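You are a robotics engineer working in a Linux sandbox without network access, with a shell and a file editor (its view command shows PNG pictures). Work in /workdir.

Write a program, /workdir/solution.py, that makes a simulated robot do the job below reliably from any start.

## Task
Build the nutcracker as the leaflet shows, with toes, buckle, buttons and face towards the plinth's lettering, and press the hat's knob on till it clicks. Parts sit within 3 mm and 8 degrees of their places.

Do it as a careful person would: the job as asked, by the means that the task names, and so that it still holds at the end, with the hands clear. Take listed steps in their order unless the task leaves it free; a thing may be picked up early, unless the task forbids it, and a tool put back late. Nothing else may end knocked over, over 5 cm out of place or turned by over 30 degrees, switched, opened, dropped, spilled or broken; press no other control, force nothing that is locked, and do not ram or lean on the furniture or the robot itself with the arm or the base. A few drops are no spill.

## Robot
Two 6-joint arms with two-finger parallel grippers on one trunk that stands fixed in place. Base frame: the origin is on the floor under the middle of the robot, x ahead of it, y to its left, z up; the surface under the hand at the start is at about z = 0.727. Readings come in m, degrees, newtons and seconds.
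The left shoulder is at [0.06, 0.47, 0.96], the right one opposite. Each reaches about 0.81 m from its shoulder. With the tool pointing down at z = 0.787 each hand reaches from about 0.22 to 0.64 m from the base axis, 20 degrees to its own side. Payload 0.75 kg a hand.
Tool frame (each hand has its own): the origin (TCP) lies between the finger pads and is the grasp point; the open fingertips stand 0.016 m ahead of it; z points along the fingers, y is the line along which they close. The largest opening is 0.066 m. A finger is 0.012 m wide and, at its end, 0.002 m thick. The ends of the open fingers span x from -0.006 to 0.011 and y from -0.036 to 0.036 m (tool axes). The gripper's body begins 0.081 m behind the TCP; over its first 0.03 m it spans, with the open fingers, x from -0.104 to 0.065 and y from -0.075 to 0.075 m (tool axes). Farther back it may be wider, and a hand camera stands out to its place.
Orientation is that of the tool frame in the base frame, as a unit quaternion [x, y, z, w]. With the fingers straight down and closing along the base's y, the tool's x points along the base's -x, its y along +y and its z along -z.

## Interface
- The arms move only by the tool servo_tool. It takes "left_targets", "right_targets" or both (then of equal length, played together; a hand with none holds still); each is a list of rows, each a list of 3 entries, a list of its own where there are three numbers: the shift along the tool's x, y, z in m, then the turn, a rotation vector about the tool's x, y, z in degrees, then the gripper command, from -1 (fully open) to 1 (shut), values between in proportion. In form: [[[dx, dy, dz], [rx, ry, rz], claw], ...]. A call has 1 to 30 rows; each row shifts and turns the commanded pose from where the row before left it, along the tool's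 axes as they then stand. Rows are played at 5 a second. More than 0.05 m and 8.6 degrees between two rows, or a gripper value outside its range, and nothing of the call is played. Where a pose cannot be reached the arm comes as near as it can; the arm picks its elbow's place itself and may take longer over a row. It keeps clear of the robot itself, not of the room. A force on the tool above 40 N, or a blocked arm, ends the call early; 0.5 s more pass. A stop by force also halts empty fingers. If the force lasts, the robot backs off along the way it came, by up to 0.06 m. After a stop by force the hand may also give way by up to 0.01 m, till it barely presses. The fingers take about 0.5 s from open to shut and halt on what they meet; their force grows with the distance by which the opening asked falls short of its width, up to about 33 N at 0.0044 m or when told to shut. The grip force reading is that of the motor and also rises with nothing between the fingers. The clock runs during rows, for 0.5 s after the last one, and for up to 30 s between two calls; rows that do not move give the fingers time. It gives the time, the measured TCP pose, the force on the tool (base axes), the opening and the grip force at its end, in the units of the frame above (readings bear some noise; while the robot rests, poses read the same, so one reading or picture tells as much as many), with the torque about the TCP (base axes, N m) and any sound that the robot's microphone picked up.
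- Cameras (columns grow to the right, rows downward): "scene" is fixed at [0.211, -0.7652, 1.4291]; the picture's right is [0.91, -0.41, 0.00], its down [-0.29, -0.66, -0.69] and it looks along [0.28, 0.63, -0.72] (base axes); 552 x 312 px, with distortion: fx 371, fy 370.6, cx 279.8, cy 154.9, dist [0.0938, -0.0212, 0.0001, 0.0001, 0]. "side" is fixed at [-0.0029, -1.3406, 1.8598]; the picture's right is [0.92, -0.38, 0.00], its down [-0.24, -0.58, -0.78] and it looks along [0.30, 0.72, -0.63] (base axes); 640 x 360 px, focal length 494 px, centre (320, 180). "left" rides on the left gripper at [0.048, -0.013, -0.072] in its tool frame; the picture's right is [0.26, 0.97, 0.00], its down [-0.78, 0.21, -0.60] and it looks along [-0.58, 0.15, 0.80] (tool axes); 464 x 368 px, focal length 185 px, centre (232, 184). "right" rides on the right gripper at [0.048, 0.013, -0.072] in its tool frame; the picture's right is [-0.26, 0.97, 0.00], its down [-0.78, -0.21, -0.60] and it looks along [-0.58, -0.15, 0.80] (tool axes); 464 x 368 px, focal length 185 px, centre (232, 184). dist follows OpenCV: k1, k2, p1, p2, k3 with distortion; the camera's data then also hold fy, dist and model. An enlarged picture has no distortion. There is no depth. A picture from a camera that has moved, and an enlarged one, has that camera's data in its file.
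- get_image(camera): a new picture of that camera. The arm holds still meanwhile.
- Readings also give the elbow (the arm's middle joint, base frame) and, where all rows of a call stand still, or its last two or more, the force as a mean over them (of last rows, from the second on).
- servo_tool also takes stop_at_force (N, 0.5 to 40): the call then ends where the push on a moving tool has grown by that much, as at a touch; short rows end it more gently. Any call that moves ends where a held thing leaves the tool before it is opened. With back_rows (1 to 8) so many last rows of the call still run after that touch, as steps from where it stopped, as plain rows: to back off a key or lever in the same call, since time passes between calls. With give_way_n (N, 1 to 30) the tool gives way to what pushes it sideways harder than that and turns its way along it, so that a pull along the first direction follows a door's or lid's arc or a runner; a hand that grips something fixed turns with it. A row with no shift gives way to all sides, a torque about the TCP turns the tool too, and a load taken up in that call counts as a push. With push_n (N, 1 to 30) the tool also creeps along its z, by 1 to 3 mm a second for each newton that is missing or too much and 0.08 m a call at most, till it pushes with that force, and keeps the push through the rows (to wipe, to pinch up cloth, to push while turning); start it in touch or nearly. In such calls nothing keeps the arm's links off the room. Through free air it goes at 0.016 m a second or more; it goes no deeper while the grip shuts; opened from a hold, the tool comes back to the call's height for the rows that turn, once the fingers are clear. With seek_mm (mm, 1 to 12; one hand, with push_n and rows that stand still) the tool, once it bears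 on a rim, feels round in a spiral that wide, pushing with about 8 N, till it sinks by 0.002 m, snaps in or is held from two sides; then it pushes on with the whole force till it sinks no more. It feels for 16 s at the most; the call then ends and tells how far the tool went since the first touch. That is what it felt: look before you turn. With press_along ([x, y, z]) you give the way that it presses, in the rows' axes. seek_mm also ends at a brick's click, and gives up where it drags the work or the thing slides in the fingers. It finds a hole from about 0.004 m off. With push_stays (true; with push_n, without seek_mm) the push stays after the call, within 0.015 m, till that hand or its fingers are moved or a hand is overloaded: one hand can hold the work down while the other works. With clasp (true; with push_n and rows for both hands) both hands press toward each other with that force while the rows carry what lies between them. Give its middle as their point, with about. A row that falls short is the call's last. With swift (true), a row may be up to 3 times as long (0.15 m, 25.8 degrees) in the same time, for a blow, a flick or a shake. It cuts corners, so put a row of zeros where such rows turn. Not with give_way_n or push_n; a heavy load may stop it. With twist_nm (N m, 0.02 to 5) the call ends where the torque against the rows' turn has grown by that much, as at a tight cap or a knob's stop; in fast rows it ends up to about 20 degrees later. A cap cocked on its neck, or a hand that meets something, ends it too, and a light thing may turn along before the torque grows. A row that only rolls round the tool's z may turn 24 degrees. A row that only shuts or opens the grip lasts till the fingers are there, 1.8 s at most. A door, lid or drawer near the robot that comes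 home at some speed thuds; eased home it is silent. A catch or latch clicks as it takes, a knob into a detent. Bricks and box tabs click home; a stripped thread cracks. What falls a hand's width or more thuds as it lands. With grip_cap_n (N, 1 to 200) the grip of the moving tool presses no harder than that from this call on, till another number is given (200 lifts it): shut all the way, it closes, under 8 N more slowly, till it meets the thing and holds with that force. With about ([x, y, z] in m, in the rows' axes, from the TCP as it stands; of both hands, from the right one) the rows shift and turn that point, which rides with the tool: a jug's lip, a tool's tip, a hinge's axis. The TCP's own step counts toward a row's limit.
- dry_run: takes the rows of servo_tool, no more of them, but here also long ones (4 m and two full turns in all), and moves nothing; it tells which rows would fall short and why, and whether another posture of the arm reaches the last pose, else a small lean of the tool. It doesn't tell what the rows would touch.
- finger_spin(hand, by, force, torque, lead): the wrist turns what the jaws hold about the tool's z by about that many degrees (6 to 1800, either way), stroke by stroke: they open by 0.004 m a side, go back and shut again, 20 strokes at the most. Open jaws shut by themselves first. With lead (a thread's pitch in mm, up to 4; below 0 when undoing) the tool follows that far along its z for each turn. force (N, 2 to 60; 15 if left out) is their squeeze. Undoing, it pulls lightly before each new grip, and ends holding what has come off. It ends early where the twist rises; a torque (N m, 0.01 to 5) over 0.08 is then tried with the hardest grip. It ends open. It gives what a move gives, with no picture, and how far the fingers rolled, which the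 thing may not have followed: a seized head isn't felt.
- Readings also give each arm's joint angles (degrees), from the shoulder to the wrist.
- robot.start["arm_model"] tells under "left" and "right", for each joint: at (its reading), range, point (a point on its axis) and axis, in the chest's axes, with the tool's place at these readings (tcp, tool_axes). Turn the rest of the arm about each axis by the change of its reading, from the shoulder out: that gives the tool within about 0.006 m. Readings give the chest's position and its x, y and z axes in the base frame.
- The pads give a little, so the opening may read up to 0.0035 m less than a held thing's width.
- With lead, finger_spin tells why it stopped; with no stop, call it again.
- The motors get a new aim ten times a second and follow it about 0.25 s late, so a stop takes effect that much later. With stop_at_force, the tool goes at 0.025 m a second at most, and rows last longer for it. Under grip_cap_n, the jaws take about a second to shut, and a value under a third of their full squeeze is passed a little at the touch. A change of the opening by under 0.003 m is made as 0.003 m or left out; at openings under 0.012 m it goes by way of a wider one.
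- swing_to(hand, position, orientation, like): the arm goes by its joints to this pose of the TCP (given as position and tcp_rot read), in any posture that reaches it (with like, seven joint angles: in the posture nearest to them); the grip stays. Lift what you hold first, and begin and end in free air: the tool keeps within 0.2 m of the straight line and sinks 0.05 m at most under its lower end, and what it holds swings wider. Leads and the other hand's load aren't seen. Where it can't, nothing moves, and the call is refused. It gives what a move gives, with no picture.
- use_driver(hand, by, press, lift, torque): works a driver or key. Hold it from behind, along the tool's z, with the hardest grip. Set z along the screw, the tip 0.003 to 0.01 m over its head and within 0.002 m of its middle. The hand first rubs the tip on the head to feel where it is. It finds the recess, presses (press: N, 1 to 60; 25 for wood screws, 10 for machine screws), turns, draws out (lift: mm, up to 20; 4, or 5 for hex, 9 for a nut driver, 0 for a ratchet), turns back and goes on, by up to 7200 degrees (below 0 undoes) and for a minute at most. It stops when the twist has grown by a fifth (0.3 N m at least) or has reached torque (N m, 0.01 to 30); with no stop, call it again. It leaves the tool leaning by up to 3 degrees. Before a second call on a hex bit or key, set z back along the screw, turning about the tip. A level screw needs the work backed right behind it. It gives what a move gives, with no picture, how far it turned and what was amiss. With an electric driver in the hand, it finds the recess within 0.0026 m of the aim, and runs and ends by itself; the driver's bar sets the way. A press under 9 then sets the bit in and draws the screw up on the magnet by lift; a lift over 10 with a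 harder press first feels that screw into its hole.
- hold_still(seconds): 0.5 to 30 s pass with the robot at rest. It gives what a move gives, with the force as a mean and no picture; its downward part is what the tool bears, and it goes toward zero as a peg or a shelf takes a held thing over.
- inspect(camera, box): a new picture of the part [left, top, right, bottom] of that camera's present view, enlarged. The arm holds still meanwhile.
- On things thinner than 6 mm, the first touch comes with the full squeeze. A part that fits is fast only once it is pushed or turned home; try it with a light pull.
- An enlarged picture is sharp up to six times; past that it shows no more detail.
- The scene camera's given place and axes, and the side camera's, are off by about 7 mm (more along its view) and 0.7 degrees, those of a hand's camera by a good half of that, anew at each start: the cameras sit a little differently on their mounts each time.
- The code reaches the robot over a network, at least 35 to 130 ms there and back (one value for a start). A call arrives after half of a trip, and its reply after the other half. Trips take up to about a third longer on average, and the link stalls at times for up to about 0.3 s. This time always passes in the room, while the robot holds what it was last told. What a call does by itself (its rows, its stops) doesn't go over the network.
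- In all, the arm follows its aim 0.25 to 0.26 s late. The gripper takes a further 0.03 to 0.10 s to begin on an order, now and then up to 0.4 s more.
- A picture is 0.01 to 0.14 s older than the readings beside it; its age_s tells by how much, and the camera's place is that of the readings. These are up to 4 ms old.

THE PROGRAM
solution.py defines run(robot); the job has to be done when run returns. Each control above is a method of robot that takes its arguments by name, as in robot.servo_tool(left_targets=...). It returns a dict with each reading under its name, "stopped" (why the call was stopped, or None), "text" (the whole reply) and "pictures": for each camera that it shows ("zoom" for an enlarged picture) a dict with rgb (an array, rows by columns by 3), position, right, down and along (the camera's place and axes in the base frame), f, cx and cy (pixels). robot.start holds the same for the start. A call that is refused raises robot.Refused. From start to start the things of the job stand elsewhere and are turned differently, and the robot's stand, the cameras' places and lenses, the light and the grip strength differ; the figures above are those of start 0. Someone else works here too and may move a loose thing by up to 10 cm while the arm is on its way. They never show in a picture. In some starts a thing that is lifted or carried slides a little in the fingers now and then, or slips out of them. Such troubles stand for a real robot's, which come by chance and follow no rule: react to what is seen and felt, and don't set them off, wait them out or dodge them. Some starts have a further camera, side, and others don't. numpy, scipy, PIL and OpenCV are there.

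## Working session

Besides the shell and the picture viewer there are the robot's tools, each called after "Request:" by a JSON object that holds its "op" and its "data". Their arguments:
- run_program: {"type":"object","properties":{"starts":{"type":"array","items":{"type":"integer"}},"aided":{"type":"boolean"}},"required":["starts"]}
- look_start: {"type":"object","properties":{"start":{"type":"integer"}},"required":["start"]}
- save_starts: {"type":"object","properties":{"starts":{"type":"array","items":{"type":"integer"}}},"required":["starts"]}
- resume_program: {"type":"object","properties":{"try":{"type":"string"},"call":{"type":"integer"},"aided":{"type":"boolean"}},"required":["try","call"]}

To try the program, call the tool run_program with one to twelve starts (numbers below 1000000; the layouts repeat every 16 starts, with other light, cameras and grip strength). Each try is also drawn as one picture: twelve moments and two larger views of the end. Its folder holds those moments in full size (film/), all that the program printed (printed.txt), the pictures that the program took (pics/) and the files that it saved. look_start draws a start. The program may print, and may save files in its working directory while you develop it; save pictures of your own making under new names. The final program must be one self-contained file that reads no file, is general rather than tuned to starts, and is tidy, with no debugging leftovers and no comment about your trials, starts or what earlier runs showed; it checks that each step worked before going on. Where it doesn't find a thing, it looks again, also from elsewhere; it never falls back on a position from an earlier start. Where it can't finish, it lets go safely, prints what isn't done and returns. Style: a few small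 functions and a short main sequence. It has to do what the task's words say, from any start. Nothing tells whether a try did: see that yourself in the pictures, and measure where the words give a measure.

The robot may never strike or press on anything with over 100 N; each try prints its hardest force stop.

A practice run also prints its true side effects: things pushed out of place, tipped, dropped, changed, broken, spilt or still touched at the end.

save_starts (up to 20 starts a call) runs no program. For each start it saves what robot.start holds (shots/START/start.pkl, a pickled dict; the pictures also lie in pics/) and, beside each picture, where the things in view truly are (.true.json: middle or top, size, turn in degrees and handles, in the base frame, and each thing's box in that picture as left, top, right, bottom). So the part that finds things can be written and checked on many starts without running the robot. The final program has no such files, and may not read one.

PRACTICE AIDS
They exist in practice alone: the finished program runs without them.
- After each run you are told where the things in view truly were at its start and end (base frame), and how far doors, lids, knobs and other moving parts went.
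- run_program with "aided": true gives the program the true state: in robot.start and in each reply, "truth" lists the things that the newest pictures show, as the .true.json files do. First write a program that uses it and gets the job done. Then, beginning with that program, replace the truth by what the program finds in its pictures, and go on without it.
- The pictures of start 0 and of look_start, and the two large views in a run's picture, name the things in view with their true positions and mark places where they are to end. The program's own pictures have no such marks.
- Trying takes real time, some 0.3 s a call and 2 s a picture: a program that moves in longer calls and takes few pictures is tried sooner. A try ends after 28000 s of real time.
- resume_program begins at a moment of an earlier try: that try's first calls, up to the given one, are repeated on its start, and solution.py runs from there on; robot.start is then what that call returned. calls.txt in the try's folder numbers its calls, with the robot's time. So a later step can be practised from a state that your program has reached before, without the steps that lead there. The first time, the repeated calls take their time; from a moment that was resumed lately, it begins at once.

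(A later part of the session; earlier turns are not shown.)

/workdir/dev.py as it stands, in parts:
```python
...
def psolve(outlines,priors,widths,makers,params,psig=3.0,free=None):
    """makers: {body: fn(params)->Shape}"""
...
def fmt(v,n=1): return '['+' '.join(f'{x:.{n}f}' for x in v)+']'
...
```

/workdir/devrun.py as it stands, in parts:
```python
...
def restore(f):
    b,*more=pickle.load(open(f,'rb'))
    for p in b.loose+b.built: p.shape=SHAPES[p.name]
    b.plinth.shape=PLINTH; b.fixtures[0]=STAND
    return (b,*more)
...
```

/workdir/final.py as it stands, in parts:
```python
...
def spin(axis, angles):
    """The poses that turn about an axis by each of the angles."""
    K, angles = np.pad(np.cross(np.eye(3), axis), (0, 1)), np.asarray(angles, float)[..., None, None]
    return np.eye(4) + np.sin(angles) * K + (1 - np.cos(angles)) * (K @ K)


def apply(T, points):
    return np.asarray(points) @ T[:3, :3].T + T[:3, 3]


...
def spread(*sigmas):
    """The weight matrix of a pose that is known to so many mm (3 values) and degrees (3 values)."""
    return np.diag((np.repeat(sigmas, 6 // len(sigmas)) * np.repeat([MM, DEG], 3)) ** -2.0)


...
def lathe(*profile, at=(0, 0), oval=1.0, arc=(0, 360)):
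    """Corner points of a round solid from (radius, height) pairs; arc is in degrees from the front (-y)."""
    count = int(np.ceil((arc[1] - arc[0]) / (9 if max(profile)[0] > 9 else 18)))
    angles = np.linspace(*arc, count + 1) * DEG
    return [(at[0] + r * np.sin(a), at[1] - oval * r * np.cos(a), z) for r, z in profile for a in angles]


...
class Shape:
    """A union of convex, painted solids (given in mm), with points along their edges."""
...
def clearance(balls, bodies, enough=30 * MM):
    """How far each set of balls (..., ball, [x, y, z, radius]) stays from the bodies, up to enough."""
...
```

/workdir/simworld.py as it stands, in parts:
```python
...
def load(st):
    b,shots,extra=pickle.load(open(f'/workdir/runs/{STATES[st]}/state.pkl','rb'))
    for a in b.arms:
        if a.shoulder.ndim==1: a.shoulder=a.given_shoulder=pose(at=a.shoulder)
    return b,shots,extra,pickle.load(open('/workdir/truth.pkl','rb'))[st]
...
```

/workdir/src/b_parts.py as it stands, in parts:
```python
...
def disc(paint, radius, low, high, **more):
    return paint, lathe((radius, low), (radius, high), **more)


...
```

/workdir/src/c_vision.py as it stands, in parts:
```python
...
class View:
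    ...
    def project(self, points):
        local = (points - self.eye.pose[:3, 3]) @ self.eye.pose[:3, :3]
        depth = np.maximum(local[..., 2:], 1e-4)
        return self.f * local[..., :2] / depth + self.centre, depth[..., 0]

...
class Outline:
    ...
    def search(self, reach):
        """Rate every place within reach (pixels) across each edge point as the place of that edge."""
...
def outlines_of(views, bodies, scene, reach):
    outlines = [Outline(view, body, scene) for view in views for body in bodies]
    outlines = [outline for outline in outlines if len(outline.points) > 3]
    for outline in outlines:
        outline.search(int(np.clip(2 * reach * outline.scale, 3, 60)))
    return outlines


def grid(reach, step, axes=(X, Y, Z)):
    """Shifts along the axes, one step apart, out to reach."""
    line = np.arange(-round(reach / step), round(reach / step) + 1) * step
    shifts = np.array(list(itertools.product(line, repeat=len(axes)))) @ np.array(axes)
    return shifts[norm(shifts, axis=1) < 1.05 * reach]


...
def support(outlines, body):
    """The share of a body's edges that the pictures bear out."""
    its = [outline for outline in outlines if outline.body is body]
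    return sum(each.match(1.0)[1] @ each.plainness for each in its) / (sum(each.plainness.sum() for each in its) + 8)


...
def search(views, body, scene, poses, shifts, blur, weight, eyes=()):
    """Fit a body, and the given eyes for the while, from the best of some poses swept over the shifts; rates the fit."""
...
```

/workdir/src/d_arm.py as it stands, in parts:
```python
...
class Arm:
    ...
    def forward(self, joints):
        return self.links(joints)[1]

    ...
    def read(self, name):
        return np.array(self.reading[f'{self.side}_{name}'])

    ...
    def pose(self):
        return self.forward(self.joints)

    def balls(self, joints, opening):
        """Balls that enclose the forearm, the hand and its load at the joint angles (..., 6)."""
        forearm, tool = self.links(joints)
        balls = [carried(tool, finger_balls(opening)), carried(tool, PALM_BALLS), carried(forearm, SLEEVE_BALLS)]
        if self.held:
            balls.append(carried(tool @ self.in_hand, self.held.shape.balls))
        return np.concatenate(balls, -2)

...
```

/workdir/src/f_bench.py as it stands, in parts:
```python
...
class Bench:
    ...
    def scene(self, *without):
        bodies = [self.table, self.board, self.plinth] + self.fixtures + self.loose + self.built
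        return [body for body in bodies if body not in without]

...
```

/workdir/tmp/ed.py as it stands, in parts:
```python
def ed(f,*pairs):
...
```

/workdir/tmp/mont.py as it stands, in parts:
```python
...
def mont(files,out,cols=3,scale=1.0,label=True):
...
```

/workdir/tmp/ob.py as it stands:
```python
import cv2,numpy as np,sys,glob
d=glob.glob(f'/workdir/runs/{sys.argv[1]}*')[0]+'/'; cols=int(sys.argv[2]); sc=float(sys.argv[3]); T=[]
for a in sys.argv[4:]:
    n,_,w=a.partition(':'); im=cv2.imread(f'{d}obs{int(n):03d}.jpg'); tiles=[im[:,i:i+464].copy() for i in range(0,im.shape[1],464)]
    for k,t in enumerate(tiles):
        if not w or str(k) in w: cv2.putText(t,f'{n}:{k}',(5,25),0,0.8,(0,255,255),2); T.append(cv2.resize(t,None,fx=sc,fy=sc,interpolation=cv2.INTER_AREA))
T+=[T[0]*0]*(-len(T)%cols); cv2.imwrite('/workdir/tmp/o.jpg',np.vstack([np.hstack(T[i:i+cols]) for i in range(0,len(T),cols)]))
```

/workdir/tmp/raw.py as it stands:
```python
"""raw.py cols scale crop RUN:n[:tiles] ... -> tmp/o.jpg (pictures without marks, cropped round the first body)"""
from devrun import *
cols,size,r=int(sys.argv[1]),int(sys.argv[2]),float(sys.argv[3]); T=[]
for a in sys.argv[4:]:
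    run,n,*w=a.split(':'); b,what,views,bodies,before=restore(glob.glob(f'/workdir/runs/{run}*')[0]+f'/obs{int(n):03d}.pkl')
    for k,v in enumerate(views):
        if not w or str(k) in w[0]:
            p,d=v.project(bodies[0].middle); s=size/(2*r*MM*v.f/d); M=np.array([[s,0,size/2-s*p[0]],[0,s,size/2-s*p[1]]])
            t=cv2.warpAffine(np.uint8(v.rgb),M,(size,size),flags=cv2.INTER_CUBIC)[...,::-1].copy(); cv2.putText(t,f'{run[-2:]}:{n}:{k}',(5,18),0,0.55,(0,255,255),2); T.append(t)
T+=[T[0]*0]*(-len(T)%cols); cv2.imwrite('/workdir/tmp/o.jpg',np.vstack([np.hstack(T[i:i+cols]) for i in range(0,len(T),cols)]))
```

View /workdir/tmp/o.jpg

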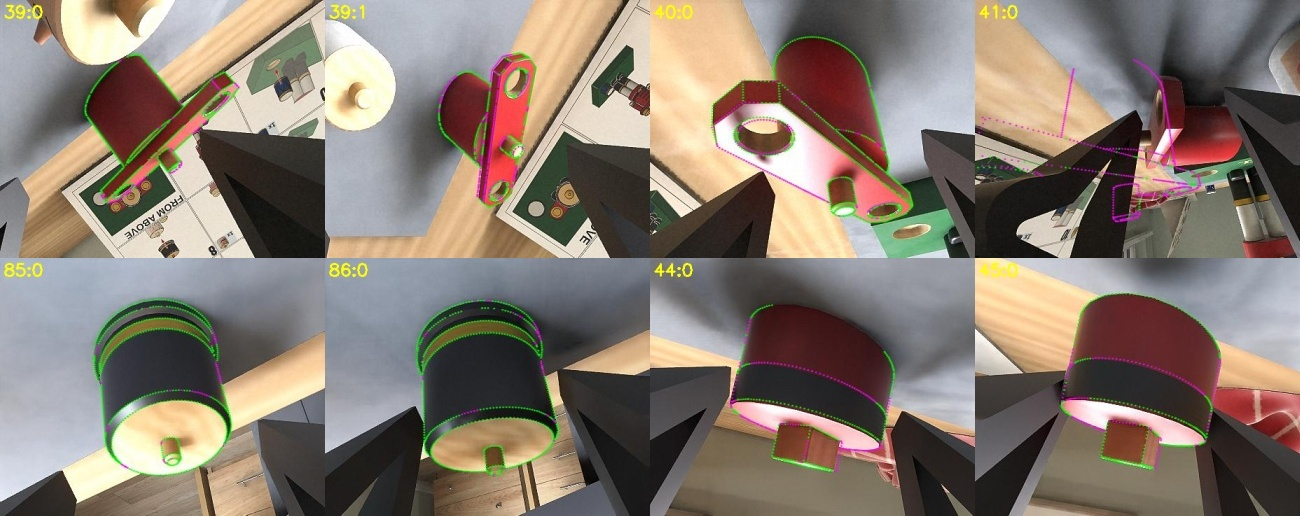

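```bash
cd /workdir && cat > tmp/tr.py <<'E'
"""tr.py RUN name obsfrom obsto : truth of a thing at these observations"""
import pickle,sys,glob
d=glob.glob(f'/workdir/runs/{sys.argv[1]}*')[0]; L,T=pickle.load(open(d+'/lag.pkl','rb')); last=None
for n,c,t in T:
    if int(sys.argv[3])<=n<=int(sys.argv[4]):
        x=[(x['centre'],x['yaw'],x['tilt']) for x in t if sys.argv[2] in x['name']]
        if x and x!=last: print(n,c,*x); last=x
E
./py tmp/tr.py 030_start34 chest 1 46;  ./py tmp/tr.py 030_start37 "black hat" 80 88; ./py tmp/tr.py 030_start45 skirt 1 30; grep -n "" runs/030_start34/calls.txt | sed -n '1,3p' | cut -c1-200
```

```text
1 6 ([0.572, -0.097, 0.766], 108.0, 0)
41 631 ([0.551, -0.049, 0.752], 62.0, 90)
42 642 ([0.543, -0.048, 0.752], 52.0, 90)
45 735 ([0.549, -0.04, 0.752], 56.0, 90)
80 1054 ([0.284, -0.103, 0.764], -167.0, 0)
87 1130 ([0.298, -0.077, 0.764], -159.0, 0)
1 6 ([0.642, -0.004, 0.761], 5.0, 0)
29 504 ([0.699, 0.055, 0.749], 155.0, 0)
1:1 4.6 s servo_tool
2:2 5.4 s swing_to
3:3 9.5 s servo_tool
```

```bash
cd /workdir && cat > tmp/ap.py <<'E'
"""ap.py RUN obsA obsB: the hand's way between two observations, against the part as first seen"""
from devrun import *
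d=glob.glob(f'/workdir/runs/{sys.argv[1]}*')[0]; L,T=pickle.load(open(d+'/lag.pkl','rb'))
b,_,views,(p,*_),_=restore(f'{d}/obs{int(sys.argv[2]):03d}.pkl'); b2,_,v2,*_=restore(f'{d}/obs{int(sys.argv[3]):03d}.pkl')
a=views[0].eye.arm; t0,t1=a.reading['time'],v2[0].eye.arm.reading['time']; print(a.side,'opening',a.opening,a.read('grip_width'),'part',fmt(p.pose[:3,3],3))
end=v2[0].eye.arm.pose; print('end in part',fmt((inv(p.pose)@end)[:3,3]*1000),'y',fmt((inv(p.pose)@end)[:3,1],2),'z',fmt((inv(p.pose)@end)[:3,2],2))
for side,aim,mot,t,F,held in L:
    if side==a.side and t0<=t<=t1:
        q=mot+a.offsets; B=a.balls(q,a.read('grip_width')); g=clearance(B[:,None],[p]); i=g.argmin()
        print(f'{t:.1f}',fmt((inv(end)@a.forward(q))[:3,3]*1000),f'gap {g[i]*1000:.1f} at',fmt(apply(inv(a.forward(q)),B[i,:3])*1000,0),'q',fmt(q/DEG),'lag',fmt((aim-mot)/DEG))
E
./py tmp/ap.py 030_start34 40 41
```

```text
right opening 0.051524642180995964 0.0521 part [0.574 -0.102 0.733]
end in part [24.0 18.9 27.8] y [0.30 0.95 0.04] z [0.47 -0.12 -0.87]
981.8 [12.9 -17.1 -62.6] gap 2.4 at [8 -27 15] q [26.0 54.2 55.8 30.7 59.5 -74.9] lag [-0.1 -0.6 -0.7 -0.0 -0.0 0.2]
983.2 [14.6 -24.1 -60.2] gap 3.9 at [8 -29 9] q [25.9 55.5 53.9 30.1 59.4 -74.5] lag [0.4 0.1 -0.8 0.1 0.5 0.0]
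984.4 [17.0 -33.7 -58.0] gap 5.6 at [4 27 15] q [25.5 56.8 52.1 30.2 58.7 -74.5] lag [1.2 0.2 -0.0 0.3 -0.1 0.3]
985.5 [18.8 -40.4 -55.2] gap 0.3 at [-1 27 15] q [25.3 58.1 50.3 30.0 58.5 -74.2] lag [2.5 0.3 0.9 0.6 -0.0 0.3]
987.0 [22.5 -46.5 -51.5] gap -4.0 at [-2 29 10] q [25.0 59.1 49.5 30.2 57.4 -74.3] lag [3.9 0.9 0.8 0.7 0.9 0.6]
988.4 [0.0 -0.0 0.0] gap -15.5 at [9 -36 -16] q [30.4 61.8 50.2 30.8 58.0 -73.6] lag [-0.4 0.1 -1.2 0.2 0.8 0.4]
```

```bash
cd /workdir && cat > tmp/ap2.py <<'E'
from devrun import *
d=glob.glob(f'/workdir/runs/030_start34*')[0]; L,T=pickle.load(open(d+'/lag.pkl','rb'))
b,_,views,(p,*_),_=restore(f'{d}/obs040.pkl'); a=views[0].eye.arm
for side,aim,mot,t,F,held in L:
    if side==a.side and 970<=t<=989:
        q=mot+a.offsets; B=a.balls(q,a.read('grip_width')); out=[]
        for o in b.scene(p):
            g=clearance(B[:,None],[o],.06); i=g.argmin()
            if g[i]<.04: out.append(f'{o.name or ("leaf" if o.shape is LEAFLET else "?")}:{g[i]*1000:.0f}@'+fmt(apply(inv(a.forward(q)),B[i,:3])*1000,0))
        print(f'{t:.1f}',fmt((aim-mot)/DEG),fmt(F,0),*out)
S=sorted(glob.glob(d+'/survey*.pkl')); print(S)
b2,V=restore(S[0]); ims=[]
for v in V:
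    im=v.rgb.copy()
    for body in [b.fixtures[1]]:
        c=body.corners
        for i in range(len(c)):
            for j in range(i):
                if i//8==j//8:
                    px,dp=v.project(np.linspace(c[i],c[j],60)); [cv2.circle(im,tuple(int(x) for x in np.clip(k,-9,5000)),2,(0,255,0),-1) for k in px]
    ims.append(im)
mont(ims[:9],'/workdir/tmp/o.jpg',3,.45)
E
./py tmp/ap2.py
```

```text
975.6 [-0.2 -0.4 -0.8 0.1 -0.0 -0.4] [-6 -5 1]
979.6 [-0.1 -0.6 -0.9 0.3 0.0 -0.1] [-8 -3 -1]
981.0 [-0.1 -0.1 -1.3 0.0 0.7 0.2] [-3 -2 1]
981.8 [-0.1 -0.6 -0.7 -0.0 -0.0 0.2] [-8 -3 2]
983.2 [0.4 0.1 -0.8 0.1 0.5 0.0] [-7 -5 5]
984.4 [1.2 0.2 -0.0 0.3 -0.1 0.3] [-3 -5 8]
985.5 [2.5 0.3 0.9 0.6 -0.0 0.3] [-2 -7 10]
987.0 [3.9 0.9 0.8 0.7 0.9 0.6] [4 -8 13] arm:39@[53 13 -85]
988.4 [-0.4 0.1 -1.2 0.2 0.8 0.4] [1 1 1] ?:20@[8 -27 15] board:9@[8 -27 15] head:9@[-10 39 -29]
['/workdir/runs/030_start34/survey113.pkl', '/workdir/runs/030_start34/survey191.pkl', '/workdir/runs/030_start34/survey705.pkl', '/workdir/runs/030_start34/survey798.pkl']
```

View /workdir/tmp/o.jpg

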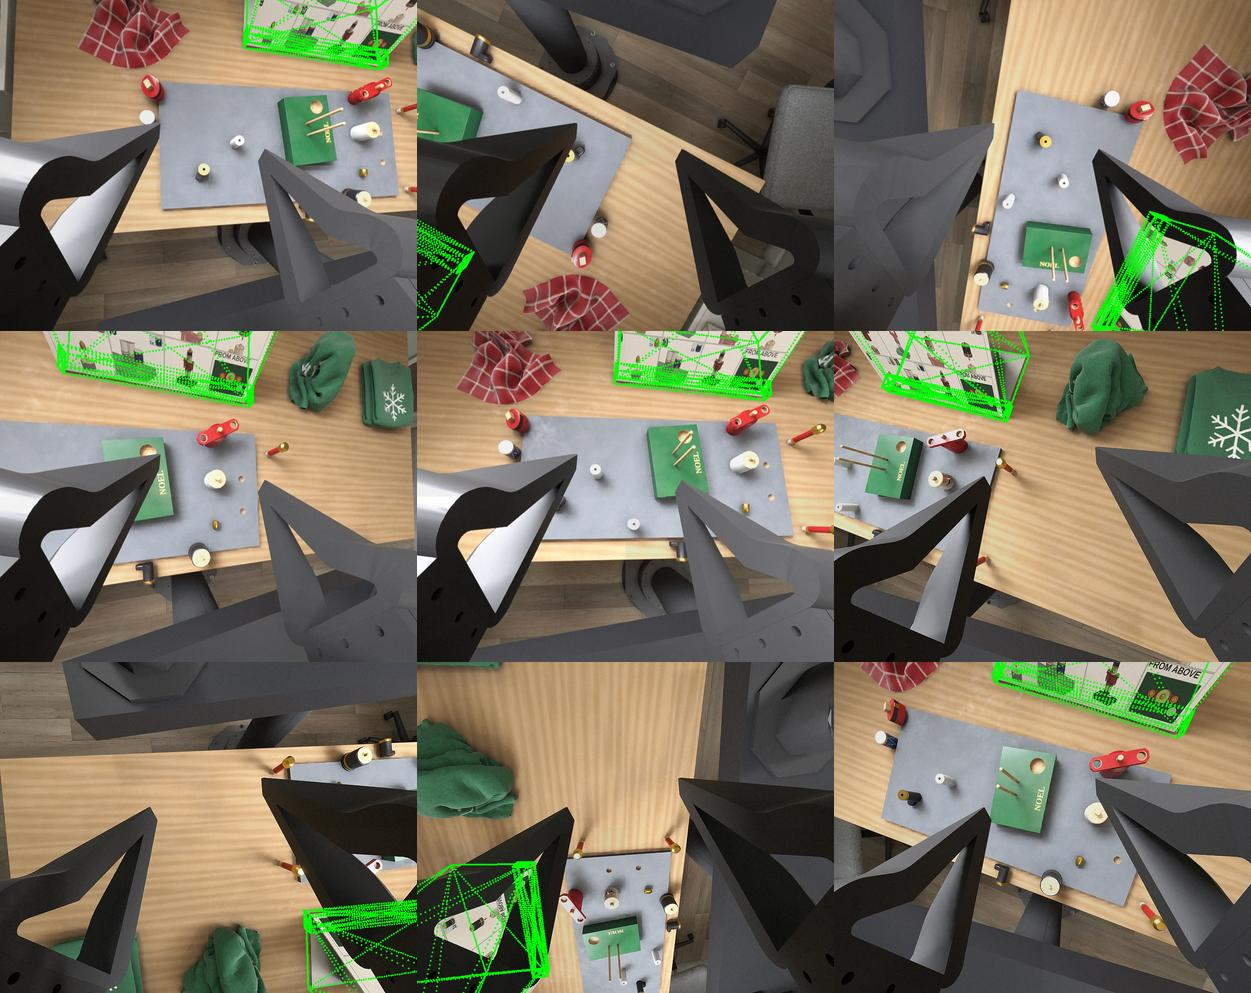

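```bash
cd /workdir && cat tmp/p3.py; cat tmp/dry.py; ./py tmp/ob.py 030_start45 4 0.7 26 27 28; ./py - <<'E'
import pickle,numpy as np
T=pickle.load(open('truth.pkl','rb'))
for s in range(16):
    out=[]
    for t in T[s]:
        c=np.array(t['centre']); d=min(np.linalg.norm(c-[.06,.47*k,.96]) for k in (-1,1))
        if d>.70: out.append(f"{t['name'].split()[-1]}({c[0]:.2f},{c[1]:.2f},y{t['yaw']:.0f},t{t['tilt']}) d{d:.3f}")
    print(s,*out)
E
```

```text
from tmp.dry import *
stub(); b,R=world(int(sys.argv[1])); n=int(sys.argv[2])
for i in range(n):
    k,base,seat,e=b.step; p=[p for p in b.loose if p.name==k][0]; b.loose.remove(p); p.pose=base.pose@seat; b.built.append(p)
k,base,seat,e=b.step; print('plinth',fmt(b.plinth.pose[:3,3],3),np.degrees(np.arctan2(b.plinth.pose[1,0],b.plinth.pose[0,0])).round())
for p in [p for p in b.loose if p.name==k]:
  print(k,fmt(p.pose[:3,3],3),np.degrees(np.arctan2(p.pose[1,0],p.pose[0,0])).round(),[(q.name,round(room(p.corners,[q]).min()*1000)) for q in b.scene(p)[2:] if room(p.corners,[q]).min()<.08])
  for what,T,lift,obs in (('start',p.pose,LIFT,b.scene(p)),('start free',p.pose,LIFT,b.scene(p)[:2]),('goal',base.pose@seat,e+HOVER,b.scene(p))):
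    for a in b.arms:
        c=grasp_costs(a,k,T,lift,obs); o=np.argsort(c,None)[:3]; print(' ',what,a.side,np.isfinite(c).sum(),[(int(i//c.shape[1]),style('',c.flat[i],0,divmod(i,c.shape[1]),0)) for i in o if np.isfinite(c.flat[i])])
"""picture-free dry run: dry.py [-v] [-j jitter] starts"""
import dev
from simworld import *
class Dry:
    class Refused(Exception): pass
    def __init__(s,b): s.b=b; s.t=0; s.n=0
    def reply(s,a,T,w=None):
        r=dict(a.reading); r.update({f'{a.side}_position':T[:3,3],f'{a.side}_tcp_rot':Rotation.from_matrix(T[:3,:3]).as_quat(),'stopped':None,'heard':'snap','time':s.t}); s.n+=1
        if w is not None: r[f'{a.side}_grip_width']=w
        return r
    def servo_tool(s,**k):
        (key,rows),=k.items(); a=s.b.arms[key[0]=='r']; T=pose(Rotation.from_quat(a.read('tcp_rot')).as_matrix(),a.read('position')); Q=[]
        for d,r,c in rows:
            assert norm(d)<.05 and norm(r)<8.6,(d,r); T=T@pose(np.array(r)*DEG,d); Q.append(a.motors(T))
        Q=np.array(Q); s.low=min(getattr(s,'low',9),slack(Q).min()); s.t+=len(rows)*.2+.6
        return s.reply(a,T,2*WAISTS[a.held.name][2]*MM if a.held else (1-c)/2*OPEN)
    def swing_to(s,hand,position,orientation,like): s.t+=.9; return s.reply(s.b.arms[hand[0]=='r'],pose(Rotation.from_quat(orientation).as_matrix(),position))
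def stub():
    dev.search=lambda views,body,scene,poses,*a,**k:(setattr(body,'pose',poses[0]),.6)[1]; dev.fit=lambda *a:([],None); Shot.close_up=lambda s,*a:s.frame; dev.DRAG=np.zeros(6)
    for h in 'observe step settle grip press SITS reading'.split(): HOOK[h]=lambda *a:0
    HOOK['plan']=lambda *a:print(style(*a)+('' if a[-1] else '>'),end=' ',flush=True) if VERB or a[1]>6 or not a[-1] else 0
def world(st,jit=0,seed=0):
    b,views,tr=cal(st); L,pl,bo=from_truth(tr); C=b.board.pose@inv(bo.pose); rng=np.random.default_rng(seed)
    for q in L:
        p=min([p for p in b.loose if p.name==q.name],key=lambda p:norm(p.middle-q.middle))
        if q.pose[2,2]>.99: p.pose=C@q.pose
    if jit:
        D=moved(b.plinth.pose,np.r_[rng.normal(0,.004,2),0,0,0,rng.normal(0,.01)])@inv(b.plinth.pose)
        for p in b.loose+[b.plinth,b.board]: p.pose=D@p.pose
        for p in b.loose:
            if p.name not in KEYED: p.pose=p.pose@spin(Z,rng.uniform(0,6.3))
    if jit>1:
        p=b.plinth if rng.random()<.5 else b.loose[rng.integers(12)]; T=p.pose
        for _ in range(300):
            p.pose=moved(T,np.r_[unit(rng.normal(0,1,2))*rng.uniform(.03,.1),0,0,0,rng.uniform(-.5,.5)])
            if clearance(carried(raised(p.pose,.015),p.shape.balls),b.scene(p)[2:])>.015 and (np.abs(apply(inv(b.board.pose),p.corners))[:,:2]<BOARD.half[:2]).all() and p.corners[:,2].min()>b.board.pose[2,3]-.004: print('moved',p.name,end=' '); break
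        else: p.pose=T
    R=Dry(b)
    for a in b.arms: a.robot=R; a.aim=a.joints-a.offsets; a.sag=a.drag=np.zeros(6); a.way=np.ones(6); a.held=None; a.heard_click=False
    return b,R
VERB='-v' in sys.argv
if __name__=='__main__':
    stub(); A=[a for a in sys.argv[1:] if a[0]!='-']; jit=sum(a=='-j' for a in sys.argv)
    for a in A:
        st,_,seed=a.partition(':'); print(a,f'L{int(st)%16}',end=': '); b,R=world(int(st),jit,int(seed or 0)); t0=time.time()
        try:
            while len(b.built)<12: add_part(b)
            clear_hands(b)
        except Trouble as e: print('TROUBLE',len(b.built),e,end=' ')
        print(f'| t{R.t:.0f} n{R.n} low{R.low/DEG:.0f} cpu{time.time()-t0:.0f}',flush=True)
0
1 leaflet(0.74,-0.05,y-88,t0) d0.807
2
3
4 leaflet(0.81,-0.13,y-67,t0) d0.828
5 skirt(0.69,0.09,y11,t0) d0.764
6
7
8
9
10
11
12
13 skirt(0.64,-0.01,y5,t0) d0.772
14 head(0.63,0.07,y104,t90) d0.730
15 skirt(0.63,0.07,y-95,t31) d0.728
```

```bash
cd /workdir && ./py tmp/p3.py 29 4; ./py tmp/p3.py 5 4; cat simworld.py | head -40
```

```text
plinth [0.447 0.037 0.744] -169.0
skirt [0.643 -0.009 0.743] 5.0 [('plinth', 70), ('', 51)]
  start left 0 []
  start right 2 [(4, ':L50X(11.5)'), (3, ':L50X(12.7)')]
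  start free left 0 []
  start free right 4 [(2, ':L60X(10.7)'), (3, ':L50X(10.8)'), (4, ':L50X(11.0)')]
  goal left 756 [(18, ':L30f(0.3)'), (18, ':L30(0.3)'), (18, ':L20f(0.3)')]
  goal right 511 [(18, ':L40f(0.3)'), (18, ':L40(0.3)'), (18, ':L50f(0.4)')]
plinth [0.467 -0.033 0.740] -122.0
skirt [0.688 0.088 0.740] 11.0 []
  start left 17 [(33, ':L50s(3.2)'), (32, ':L50(3.3)'), (31, ':L50s(3.3)')]
  start right 0 []
  start free left 17 [(33, ':L50s(3.2)'), (32, ':L50(3.3)'), (31, ':L50s(3.3)')]
  start free right 0 []
  goal left 444 [(9, ':L40f(1.2)'), (9, ':L40(1.2)'), (2, ':L50f(1.2)')]
  goal right 672 [(18, ':L20(0.3)'), (18, ':L30(0.3)'), (18, ':L10(0.4)')]
from dev import *
class Fake:
    def __init__(s,st): s.start=pickle.load(open(f'/workdir/shots/{st}/start.pkl','rb'))
def from_truth(things,rng=np.random.default_rng(0)):
    B=[]
    for t in things:
        n=t['name'].split()[-1]
        if n in SHAPES:
            S=SHAPES[n]; T=tpose(t)@pose(at=-S.middle*[1,1,0])
            if t['tilt']>60:
                T=pose(Z*rng.uniform(0,6.28),t['centre'])@spin(Y,np.pi/2)@spin(Z,np.pi*rng.integers(2))@pose(at=-S.middle)
            elif t['tilt']: T=pose(Z*t['yaw']*DEG,t['centre'])@pose(at=-S.middle); T=moved(T,np.r_[0,0,0.004,0,0.4,0])
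            B.append(Body(S,T,n))
        elif n=='plinth': pl=Body(PLINTH,tpose(t),n)
        elif n=='board': bo=Body(BOARD,tpose(t)@pose(at=Z*.012),n)
    return B,pl,bo
STATES={0:'017_start0',1:'017_start1',4:'018_start4',5:'014_start5',**{s:f'019_start{s}' for s in (18,19,22,23,24,25,26,27,28,29,30,31)}}
def load(st):
    b,shots,extra=pickle.load(open(f'/workdir/runs/{STATES[st]}/state.pkl','rb'))
    for a in b.arms:
        if a.shoulder.ndim==1: a.shoulder=a.given_shoulder=pose(at=a.shoulder)
    return b,shots,extra,pickle.load(open('/workdir/truth.pkl','rb'))[st]
def cal(st):
    b,shots=pickle.load(open(f'/workdir/tmp/cal{st}.pkl','rb'))
    b.fixtures[0]=STAND
    return b,shots,pickle.load(open('/workdir/truth.pkl','rb'))[st]
import json
def pic(f):
    d=json.load(open(f[:-4]+'.json')); d['rgb']=cv2.imread(f)[...,::-1].copy(); return d
def stitch(s):
    u,v=np.meshgrid(np.arange(928.),np.arange(736.)); out=np.zeros((736,928,3),np.uint8)
    for t in s.views:
        px=(np.dstack([u,v])-[463.5,367.5])*t.f/(2*s.whole.f)+t.centre; ok=((px>-0.6)&(px<t.size-0.4)).all(2)
        out[ok]=cv2.remap(t.rgb,px.astype(np.float32),None,cv2.INTER_CUBIC,None,cv2.BORDER_REPLICATE)[ok]
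    out=join(*[join(h[:,:464],h[:,464:],1) for h in (out[:368],out[368:])],0)
    V=View(dict(rgb=out,f=2*s.whole.f,cx=464,cy=368),s); s.frame=s.arm.lens.through(s); s.views=s.whole=None; return V
```

View /workdir/tmp/o.jpg

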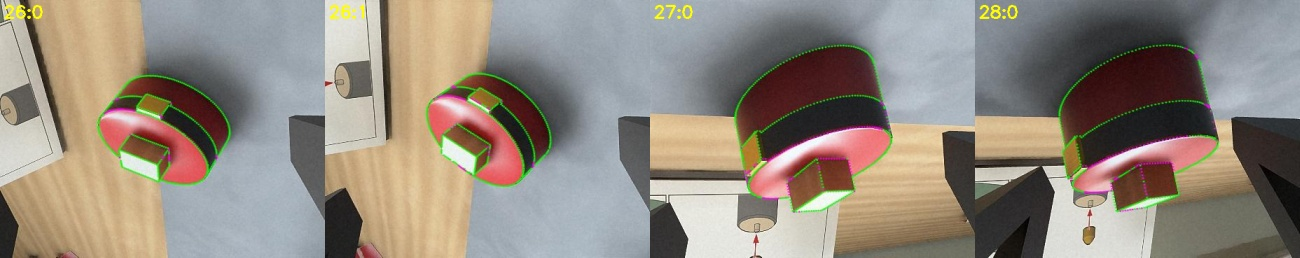

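```bash
cd /workdir && ./py - <<'E'
from devrun import *
s=pickle.load(open('shots/0/start.pkl','rb')); print(s['arm_model']['left']['range'])
for d in sorted(glob.glob('runs/030*')):
    L,T=pickle.load(open(d+'/lag.pkl','rb')); A=np.array([l[1] for l in L])/DEG; M=np.array([l[2] for l in L])/DEG; i=np.argsort(-A[:,1])[:3]
    print(d,[(A[k,1].round(1),M[k,1].round(1)) for k in i], open(d+'/log.txt').readline()[30:160])
E
./py tmp/p3.py 30 8; ./py tmp/p3.py 31 4; grep -rn "69\.\|70\b" kin.py | head -3
```

```text
[[-175.0, 175.0], [-104.0, 70.0], [0.0, 0.0], [2.0, 178.0], [-175.0, 175.0], [-105.0, 126.0], [-175.0, 175.0]]
runs/030_start34 [(np.float64(67.1), np.float64(68.0)), (np.float64(67.1), np.float64(67.9)), (np.float64(66.4), np.float64(66.2))] .69 0.81] [1.9 0.4 -1.3 -3.8 -1.5 1.1][-2.5 -0.1 0.4 0.4 0.2 -0.2] [-1.1 -0.2 -0.1 1.5 1.7 -0.2][2.5 0.1 -0.4 0.2 0.3 -0.2] t 145.
runs/030_start37 [(np.float64(68.7), np.float64(69.1)), (np.float64(67.3), np.float64(67.7)), (np.float64(67.3), np.float64(67.5))] .73 0.85] [-0.1 -0.2 0.5 1.1 0.7 0.5][0.6 -1.0 -0.1 0.1 -0.2 0.0] [0.4 -0.3 0.6 -2.6 1.0 1.4][-0.6 1.0 0.1 -0.2 -0.0 0.1] t 151.6

runs/030_start42 [(np.float64(66.3), np.float64(66.8)), (np.float64(66.3), np.float64(66.8)), (np.float64(64.3), np.float64(65.4))] .53 0.82] [-0.5 -0.3 -0.4 2.1 2.4 -4.9][0.3 1.1 -0.5 0.0 0.3 0.1] [-0.1 0.6 -0.2 0.1 2.3 -1.7][-0.3 -1.1 0.5 0.1 -0.4 -0.0] t 146.
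runs/030_start45 [(np.float64(67.1), np.float64(67.7)), (np.float64(67.1), np.float64(67.7)), (np.float64(64.3), np.float64(64.9))] .61 0.84] [-0.7 -0.1 -0.4 4.4 -0.8 -2.4][-0.4 3.5 1.3 -0.1 0.2 0.1] [-1.4 -0.3 -0.7 3.4 2.3 -0.7][0.4 -3.5 -1.3 0.4 0.3 -0.2] t 14
runs/030_start46 [(np.float64(64.2), np.float64(65.1)), (np.float64(64.2), np.float64(65.0)), (np.float64(64.0), np.float64(64.6))] .61 0.84] [1.5 0.1 0.1 -4.2 -1.6 -1.3][-0.7 -2.3 -0.2 0.2 -0.1 -0.2] [0.5 -0.2 0.1 -2.7 0.2 -0.4][0.7 2.3 0.2 -0.3 0.1 0.1] t 154.
runs/030_start47 [(np.float64(67.7), np.float64(68.3)), (np.float64(67.7), np.float64(68.2)), (np.float64(65.9), np.float64(66.2))] .47 0.80] [0.6 0.1 -0.2 -2.4 1.2 -5.4][-0.3 -2.3 -0.1 0.3 -0.1 -0.2] [0.5 -0.4 0.3 -2.6 1.4 0.2][0.3 2.4 0.4 -0.3 0.2 0.1] t 175.1
plinth [0.447 0.110 0.736] 82.0
head [0.608 0.063 0.745] 103.0 [('', 7)]
  start left 5 [(26, ':L110s(9.9)'), (26, ':L100X(10.5)'), (25, ':L100X(10.9)')]
  start right 0 []
  start free left 40 [(27, ':L120fs(2.9)'), (27, ':L120s(3.0)'), (27, ':L130s(3.1)')]
  start free right 0 []
  goal left 1060 [(23, ':L10(0.2)'), (22, ':L10(0.2)'), (21, ':L10(0.2)')]
  goal right 202 [(32, ':L50(0.3)'), (31, ':L50(0.4)'), (34, ':L50(0.4)')]
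plinth [0.445 0.097 0.739] 113.0
skirt [0.620 0.069 0.739] -96.0 [('plinth', 69), ('', 71)]
  start left 36 [(6, ':L70(2.4)'), (6, ':L70s(2.5)'), (7, ':L70s(2.6)')]
  start right 0 []
  start free left 61 [(8, ':L80(2.3)'), (7, ':L70(2.3)'), (6, ':L70(2.4)')]
  start free right 0 []
  goal left 1231 [(18, ':L10(0.2)'), (18, ':L20(0.2)'), (18, ':L0(0.2)')]
  goal right 349 [(35, ':L50f(1.0)'), (35, ':L60(1.0)'), (35, ':L60f(1.0)')]
```

```bash
cd /workdir && cat > tmp/y1.py <<'E'
"""relative yaw of keyed parts in sights: estimate vs truth"""
from devrun import *
yaw=lambda T:np.degrees(np.arctan2(T[1,0],T[0,0])); w=lambda a:(a+180)%360-180
for d in sorted(sum((glob.glob(f'/workdir/runs/{a}*') for a in sys.argv[1:]),[])):
    L,T=pickle.load(open(d+'/lag.pkl','rb')); out=[]
    for l in open(d+'/log.txt'):
        if l.startswith('obs') and l.split()[1]=='sight' and l.split()[2].split(':')[0] in KEYED:
            n=int(l.split()[0][3:]); b,_,V,(p,base),_=restore(f'{d}/obs{n:03d}.pkl'); tr=sum((t for k,c,t in T if k==n),[]); old=sum((t for k,c,t in T if k<=n),[])
            P=[t for t in old if 'plinth' in t['name']][-1]; c=[t for t in tr if t['name'].endswith(p.name)]
            if c:
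                t=min(c,key=lambda t:norm(t['centre']-p.middle)); out.append(f"{p.name[:2]}{n}{'h' if V[0].eye.arm.held else ''}:{w(yaw(p.pose)-yaw(b.plinth.pose)):+.0f}/{w(t['yaw']-P['yaw']):+.0f}")
    print(d[-7:],*out)
E
./py tmp/y1.py 030
```

```text
start34 bo10h:-7/-7 bo11h:+3/+1 bo12:-7/-5 bo14:-3/-5 bo18h:+0/-1 bo19h:-0/-1 bo20:-0/-1 sk36h:+0/+0 sk37h:-0/+0 sk38:+0/+0 ch52h:-0/+0 ch53h:-0/+0 ch54:+1/+1 he70h:+1/-1 he71h:+0/-1 he72:-0/-1
start37 bo4h:-1/+1 bo5h:-0/+2 bo6:+5/+3 bo14h:+1/+2 bo15h:-0/+1 bo16:+6/+6 bo18:-170/+6 bo20:+8/+6 bo23h:+1/+3 bo24h:+0/+2 bo25:+1/-1 sk49h:-2/-1 sk50h:+0/+0 sk51:-0/+0 ch55h:-4/-4 ch56h:-0/+0 ch57:+1/+0 he81h:+1/+3 he82h:+0/+2 he83:+1/+3
start42 bo4h:-5/-2 bo5h:+0/+3 bo6:+5/+3 bo8:-176/+3 bo15h:-1/+1 bo16h:-1/+1 bo17:+5/+2 bo21h:-2/-2 bo22h:+0/+0 bo23:-4/-2 sk39h:+0/+0 sk40h:-0/+0 sk41:-0/+0 ch49h:+1/+0 ch50h:+0/+0 ch51:-1/-1 he70h:+16/-39 he71h:+15/-53 he72:-12/-65 he74:-108/-65 he77h:+14/+39 he78h:+26/+26 he79:+3/+2
start45 bo4h:+0/+2 bo5h:+0/+1 bo6:+1/+2 bo10h:-4/-2 bo11h:-0/+2 bo12:-4/-3
start46 bo4h:+0/+1 bo5h:-0/+0 bo6:+2/+0 bo10h:+0/+1 bo11h:+0/+1 bo12:+3/+1 sk33h:+0/+0 sk34h:+0/+0 sk35:-0/+0 ch39h:-1/-1 ch40h:-1/-1 ch41:-0/-1 he61h:-10/-12 he62h:-2/-3 he63:-2/-4
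start47 bo11h:-1/-2 bo12h:+0/-1 bo13:-2/-1 bo17h:-8/-5 bo18h:-0/+3 bo19:+4/+3 sk42h:-1/+0 sk43h:+0/+1 sk44:+0/+0 ch52h:+0/+0 ch53h:-1/-1 ch54:+1/+1 he70h:-0/-160 he71h:-16/-159 he72:-18/-143 he74:-142/-143 he77h:-0/-2 he78h:+0/-2 he79:+0/-2
```

```bash
cd /workdir && sed -i 's|t=cv2.warpAffine(np.uint8(v.rgb),M,(size,size),flags=cv2.INTER_CUBIC)\[...,::-1\].copy();|t=cv2.warpAffine(np.uint8(255*(v.rgb/255)**float(os.environ.get("G",1))),M,(size,size),flags=cv2.INTER_CUBIC)[...,::-1].copy(); [cv2.circle(t,tuple(int(x) for x in (M@[*q,1])*16),12,(0,255,0) if k>.3 else (255,0,255),-1,cv2.LINE_AA,4) for o in (outlines_of([v],bodies[:1],b.scene(),.0005) if "O" in os.environ else []) for q,k in zip(v.project(apply(o.body.pose,o.points))[0],o.match(1.0)[1])];|' tmp/raw.py && G=0.6 O=1 ./py tmp/raw.py 4 330 34 030_start42:5:01 030_start42:6:01 030_start34:12:01 030_start47:18:01 030_start37:17 030_start37:1
```

```text
(no output)
```

View /workdir/tmp/o.jpg

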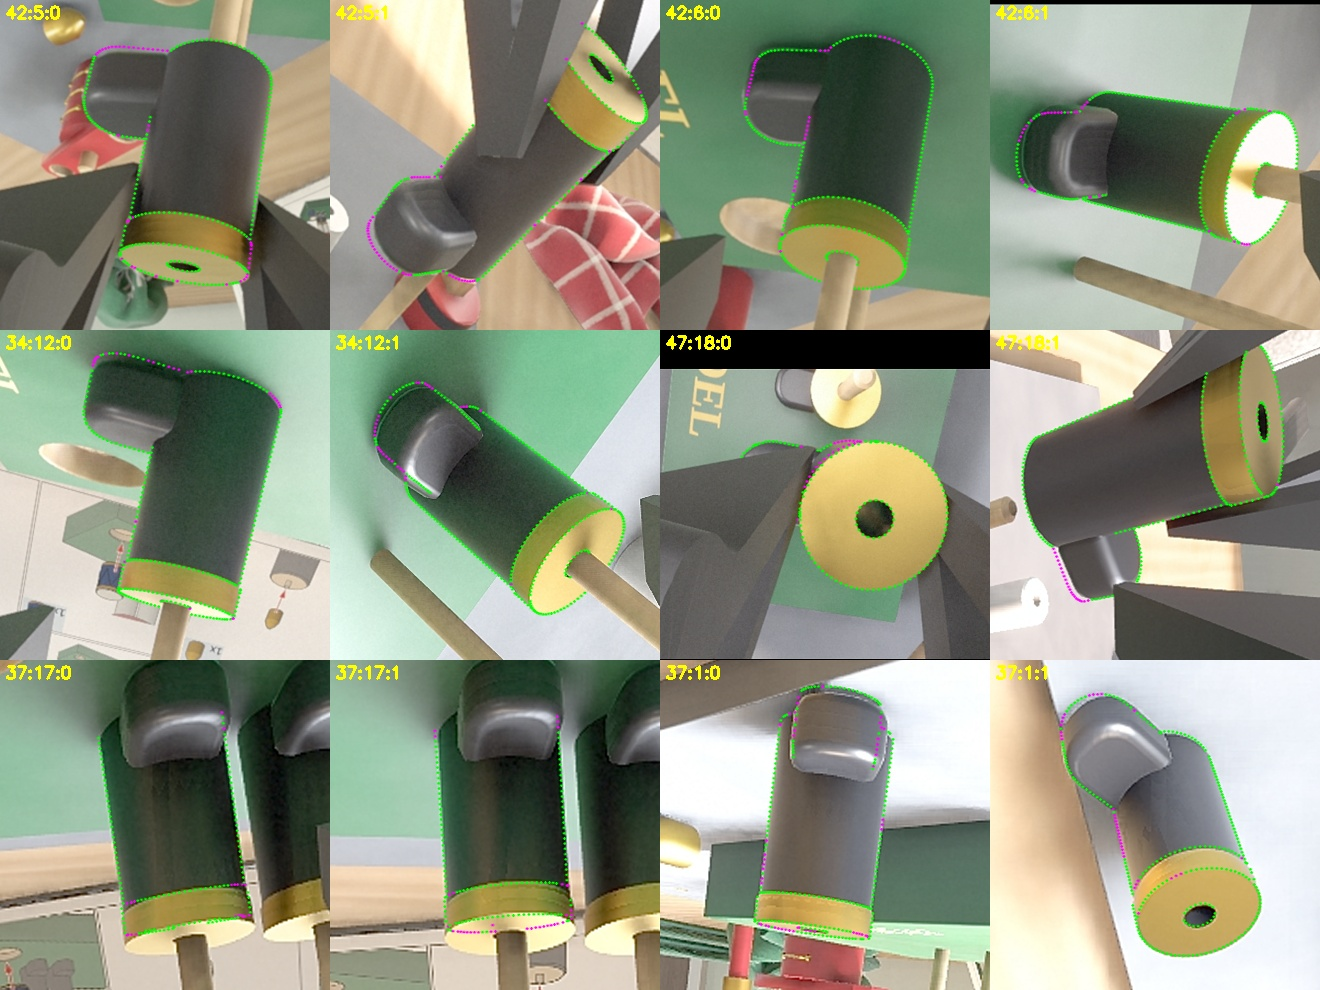

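```bash
cd /workdir && cat > tmp/m2.py <<'E'
from devrun import *
from redo import files
yaw=lambda T:np.degrees(np.arctan2(T[1,0],T[0,0])); w=lambda a:(a+180)%360-180
def boot(p):
    A=np.array([0,22,45,68,90])*DEG
    prof=[(p['R']-p['r2']*(1-np.cos(a)),p['z0']+p['r2']*(1-np.sin(a))) for a in A]+[(p['R']-p['r1']*(1-np.cos(a)),p['h']-p['r1']*(1-np.sin(a))) for a in A]
    return Shape(1, disc('black', p['rs'], 0, 37), disc('gold', p['rg'], p['zg'], p['top']), disc('hole', p['rh'], -0.02, p['top']+.02),
               ('black', [q for y in (0, p['R']-p['L']) for s in SIDES for q in lathe(*prof, at=(s*(p['w']-p['R']), y))]))
P=dict(R=6,r1=3,r2=2.5,z0=0,h=12,L=26.5,w=8.8,rs=12,rg=12.5,zg=36,top=41.8,rh=3.25); S=boot(P); O=[]
for d in sorted(glob.glob('runs/030*')):
    L,T=pickle.load(open(d+'/lag.pkl','rb'))
    for l in open(d+'/log.txt'):
        if l.startswith('obs') and l.split()[1]=='sight' and l.split()[2].startswith('boot'):
            n=int(l.split()[0][3:]); b,_,V,(p,base),_=restore(f'{d}/obs{n:03d}.pkl'); old=sum((t for k,c,t in T if k<=n),[]); c=[t for t in sum((t for k,c,t in T if k==n),[]) if t['name'].endswith('boot')]
            t=min(c,key=lambda t:norm(t['centre']-p.middle)); want=w(t['yaw']-[t for t in old if 'plinth' in t['name']][-1]['yaw']); e=w(want-yaw(p.pose)+yaw(b.plinth.pose))
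            if abs(e)<10: p.pose=p.pose@spin(Z,e*DEG); p.shape=S; O.append((b,V[:2],p,want))
print(len(O))
for reach in (1,.6,.4,.3):
    OL=[o for b,V,p,_ in O for o in outlines_of(V,[p],b.scene(),reach*MM)]
    pri={**{p:(p.pose,spread(2,2,2,3,3,.1)) for b,V,p,_ in O},**{V[1].eye:(V[1].eye.pose,spread(.3,.06)) for b,V,p,_ in O}}
    psolve(OL,pri,reach*MM*np.geomspace(1,.3,3),{p:boot for b,V,p,_ in O},P,.5); print({k:round(float(v),2) for k,v in P.items()},np.mean([support(OL,p) for b,V,p,_ in O]).round(3))
for name,S in (('new',boot(P)),('old',SHAPES['boot'])):
    E=[]
    for b,V,p,want in O:
        T=p.pose; p.shape=S; search(V,p,b.scene(),T@spin(Z,np.array([-6,5])*DEG),grid(MM,MM),MM,spread(3,8),[V[1].eye]); E.append(w(yaw(p.pose)-yaw(b.plinth.pose)-want)); p.pose=T
    print(name,len(S.points),np.std(E).round(2),fmt(E,0))
E
./py tmp/m2.py
```

```text
44
{'R': 7.82, 'r1': 3.2, 'r2': 2.6, 'z0': -0.06, 'h': 11.4, 'L': 26.85, 'w': 8.85, 'rs': 11.95, 'rg': 12.54, 'zg': 35.67, 'top': 41.45, 'rh': 3.25} 0.712
{'R': 8.02, 'r1': 3.2, 'r2': 2.49, 'z0': -0.01, 'h': 11.37, 'L': 26.95, 'w': 8.89, 'rs': 11.95, 'rg': 12.55, 'zg': 35.64, 'top': 41.42, 'rh': 3.25} 0.726
{'R': 8.02, 'r1': 3.18, 'r2': 2.49, 'z0': -0.01, 'h': 11.37, 'L': 26.95, 'w': 8.89, 'rs': 11.95, 'rg': 12.55, 'zg': 35.64, 'top': 41.43, 'rh': 3.25} 0.73
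{'R': 8.01, 'r1': 3.16, 'r2': 2.56, 'z0': -0.05, 'h': 11.36, 'L': 26.95, 'w': 8.89, 'rs': 11.96, 'rg': 12.55, 'zg': 35.64, 'top': 41.44, 'rh': 3.25} 0.732
new 4292 0.69 [1 -0 1 0 0 -0 0 -0 -0 0 -1 -1 -1 -1 -0 -1 0 0 -1 -0 1 -0 0 -0 0 -0 1 1 -0 -0 -1 -0 -0 0 0 -0 -0 3 -0 0 -1 -0 0 -1]
old 3798 1.77 [-0 3 -2 2 1 1 3 -2 -2 3 -2 -2 1 2 -2 -2 2 -2 -3 2 -2 -2 3 0 -0 -2 -1 -0 -0 -2 -2 -1 -1 -1 2 -1 -1 1 1 1 -1 -3 -3 1]
```

```bash
cd /workdir && ./py - <<'E'
from tmp.ed import ed
ed('b',("    boot=Shape(1,","    leg=Shape"),'''    boot=Shape(1, disc('black', 12, 0.3, 37), disc('gold', 12.5, 36, 41.8), disc('hole', 3.25, 0.28, 41.82),
               ('black', [point for at in itertools.product((-0.9, 0.9), (0, -19)) for point in lathe(*TOE, at=at)])),
    leg=Shape''',
"SHAPES = dict(","TOE = (5.5, 0.3), (6.5, 0.5), (7.3, 1.05), (7.8, 1.85), (8, 2.8), (8, 8.5), (7.77, 9.7), (7.07, 10.75), (6, 11.45), (4.8, 11.7)\nSHAPES = dict(")
E
cat tmp/ed.py; sed -n 22,28p src/b_parts.py; G=0.8 O=1 ./py tmp/raw.py 4 330 36 030_start34:71:01 030_start37:82:01 030_start34:37:01 030_start46:34:01 030_start46:80:01 030_start37:99
```

```text
def ed(f,*pairs):
    import glob
    f=glob.glob(f'/workdir/src/{f}_*.py')[0] if len(f)==1 else '/workdir/'+f; s=open(f).read()
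    for a,b in zip(pairs[::2],pairs[1::2]):
        if isinstance(a,tuple):
            i=s.index(a[0]); j=s.index(a[1],i) if a[1] else len(s); s=s[:i]+b+s[j:]
        else:
            assert s.count(a)==1,(s.count(a),a); s=s.replace(a,b)
    open(f,'w').write(s)
               *[peg(3, 29.7, 125, (14 * s, 10)) for s in SIDES])
TOE = (5.5, 0.3), (6.5, 0.5), (7.3, 1.05), (7.8, 1.85), (8, 2.8), (8, 8.5), (7.77, 9.7), (7.07, 10.75), (6, 11.45), (4.8, 11.7)
SHAPES = dict(
    boot=Shape(1, disc('black', 12, 0.3, 37), disc('gold', 12.5, 36, 41.8), disc('hole', 3.25, 0.28, 41.82),
               ('black', [point for at in itertools.product((-0.9, 0.9), (0, -19)) for point in lathe(*TOE, at=at)])),
    leg=Shape    leg=Shape(1, ('white', lathe((10.8, 0), (11.6, 0.9), (11.6, 39), (10.8, 39.9))), disc('hole', 3.1, -0.02, 39.92)),
    skirt=Shape(1, ('red', lathe((29, 0), (29, 23.4), (25, 24.1), oval=0.72)), disc('black', 29.1, 14.5, 23.4, oval=0.72),Traceback (most recent call last):
  File "/workdir/tmp/raw.py", line 2, in <module>
    from devrun import *
  File "/workdir/devrun.py", line 2, in <module>
    import dev
  File "/workdir/dev.py", line 6, in <module>
    for f in sorted(glob.glob('/workdir/src/[a-y]_*.py')): exec(compile(open(f).read(),f,'exec'))
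                                                                ~~~~~~~^^^^^^^^^^^^^^^^^^^^^^^^^
  File "/workdir/src/b_parts.py", line 27
    leg=Shape    leg=Shape(1, ('white', lathe((10.8, 0), (11.6, 0.9), (11.6, 39), (10.8, 39.9))), disc('hole', 3.1, -0.02, 39.92)),
        ^^^^^^^^^^^^
SyntaxError: invalid syntax. Perhaps you forgot a comma?
```

```bash
cd /workdir && sed -i 's/    leg=Shape    leg=Shape/    leg=Shape/' src/b_parts.py; G=0.8 O=1 ./py tmp/raw.py 4 330 36 030_start34:71:01 030_start37:82:01 030_start34:37:01 030_start46:34:01 030_start46:80:01 030_start37:99
```

```text
(no output)
```

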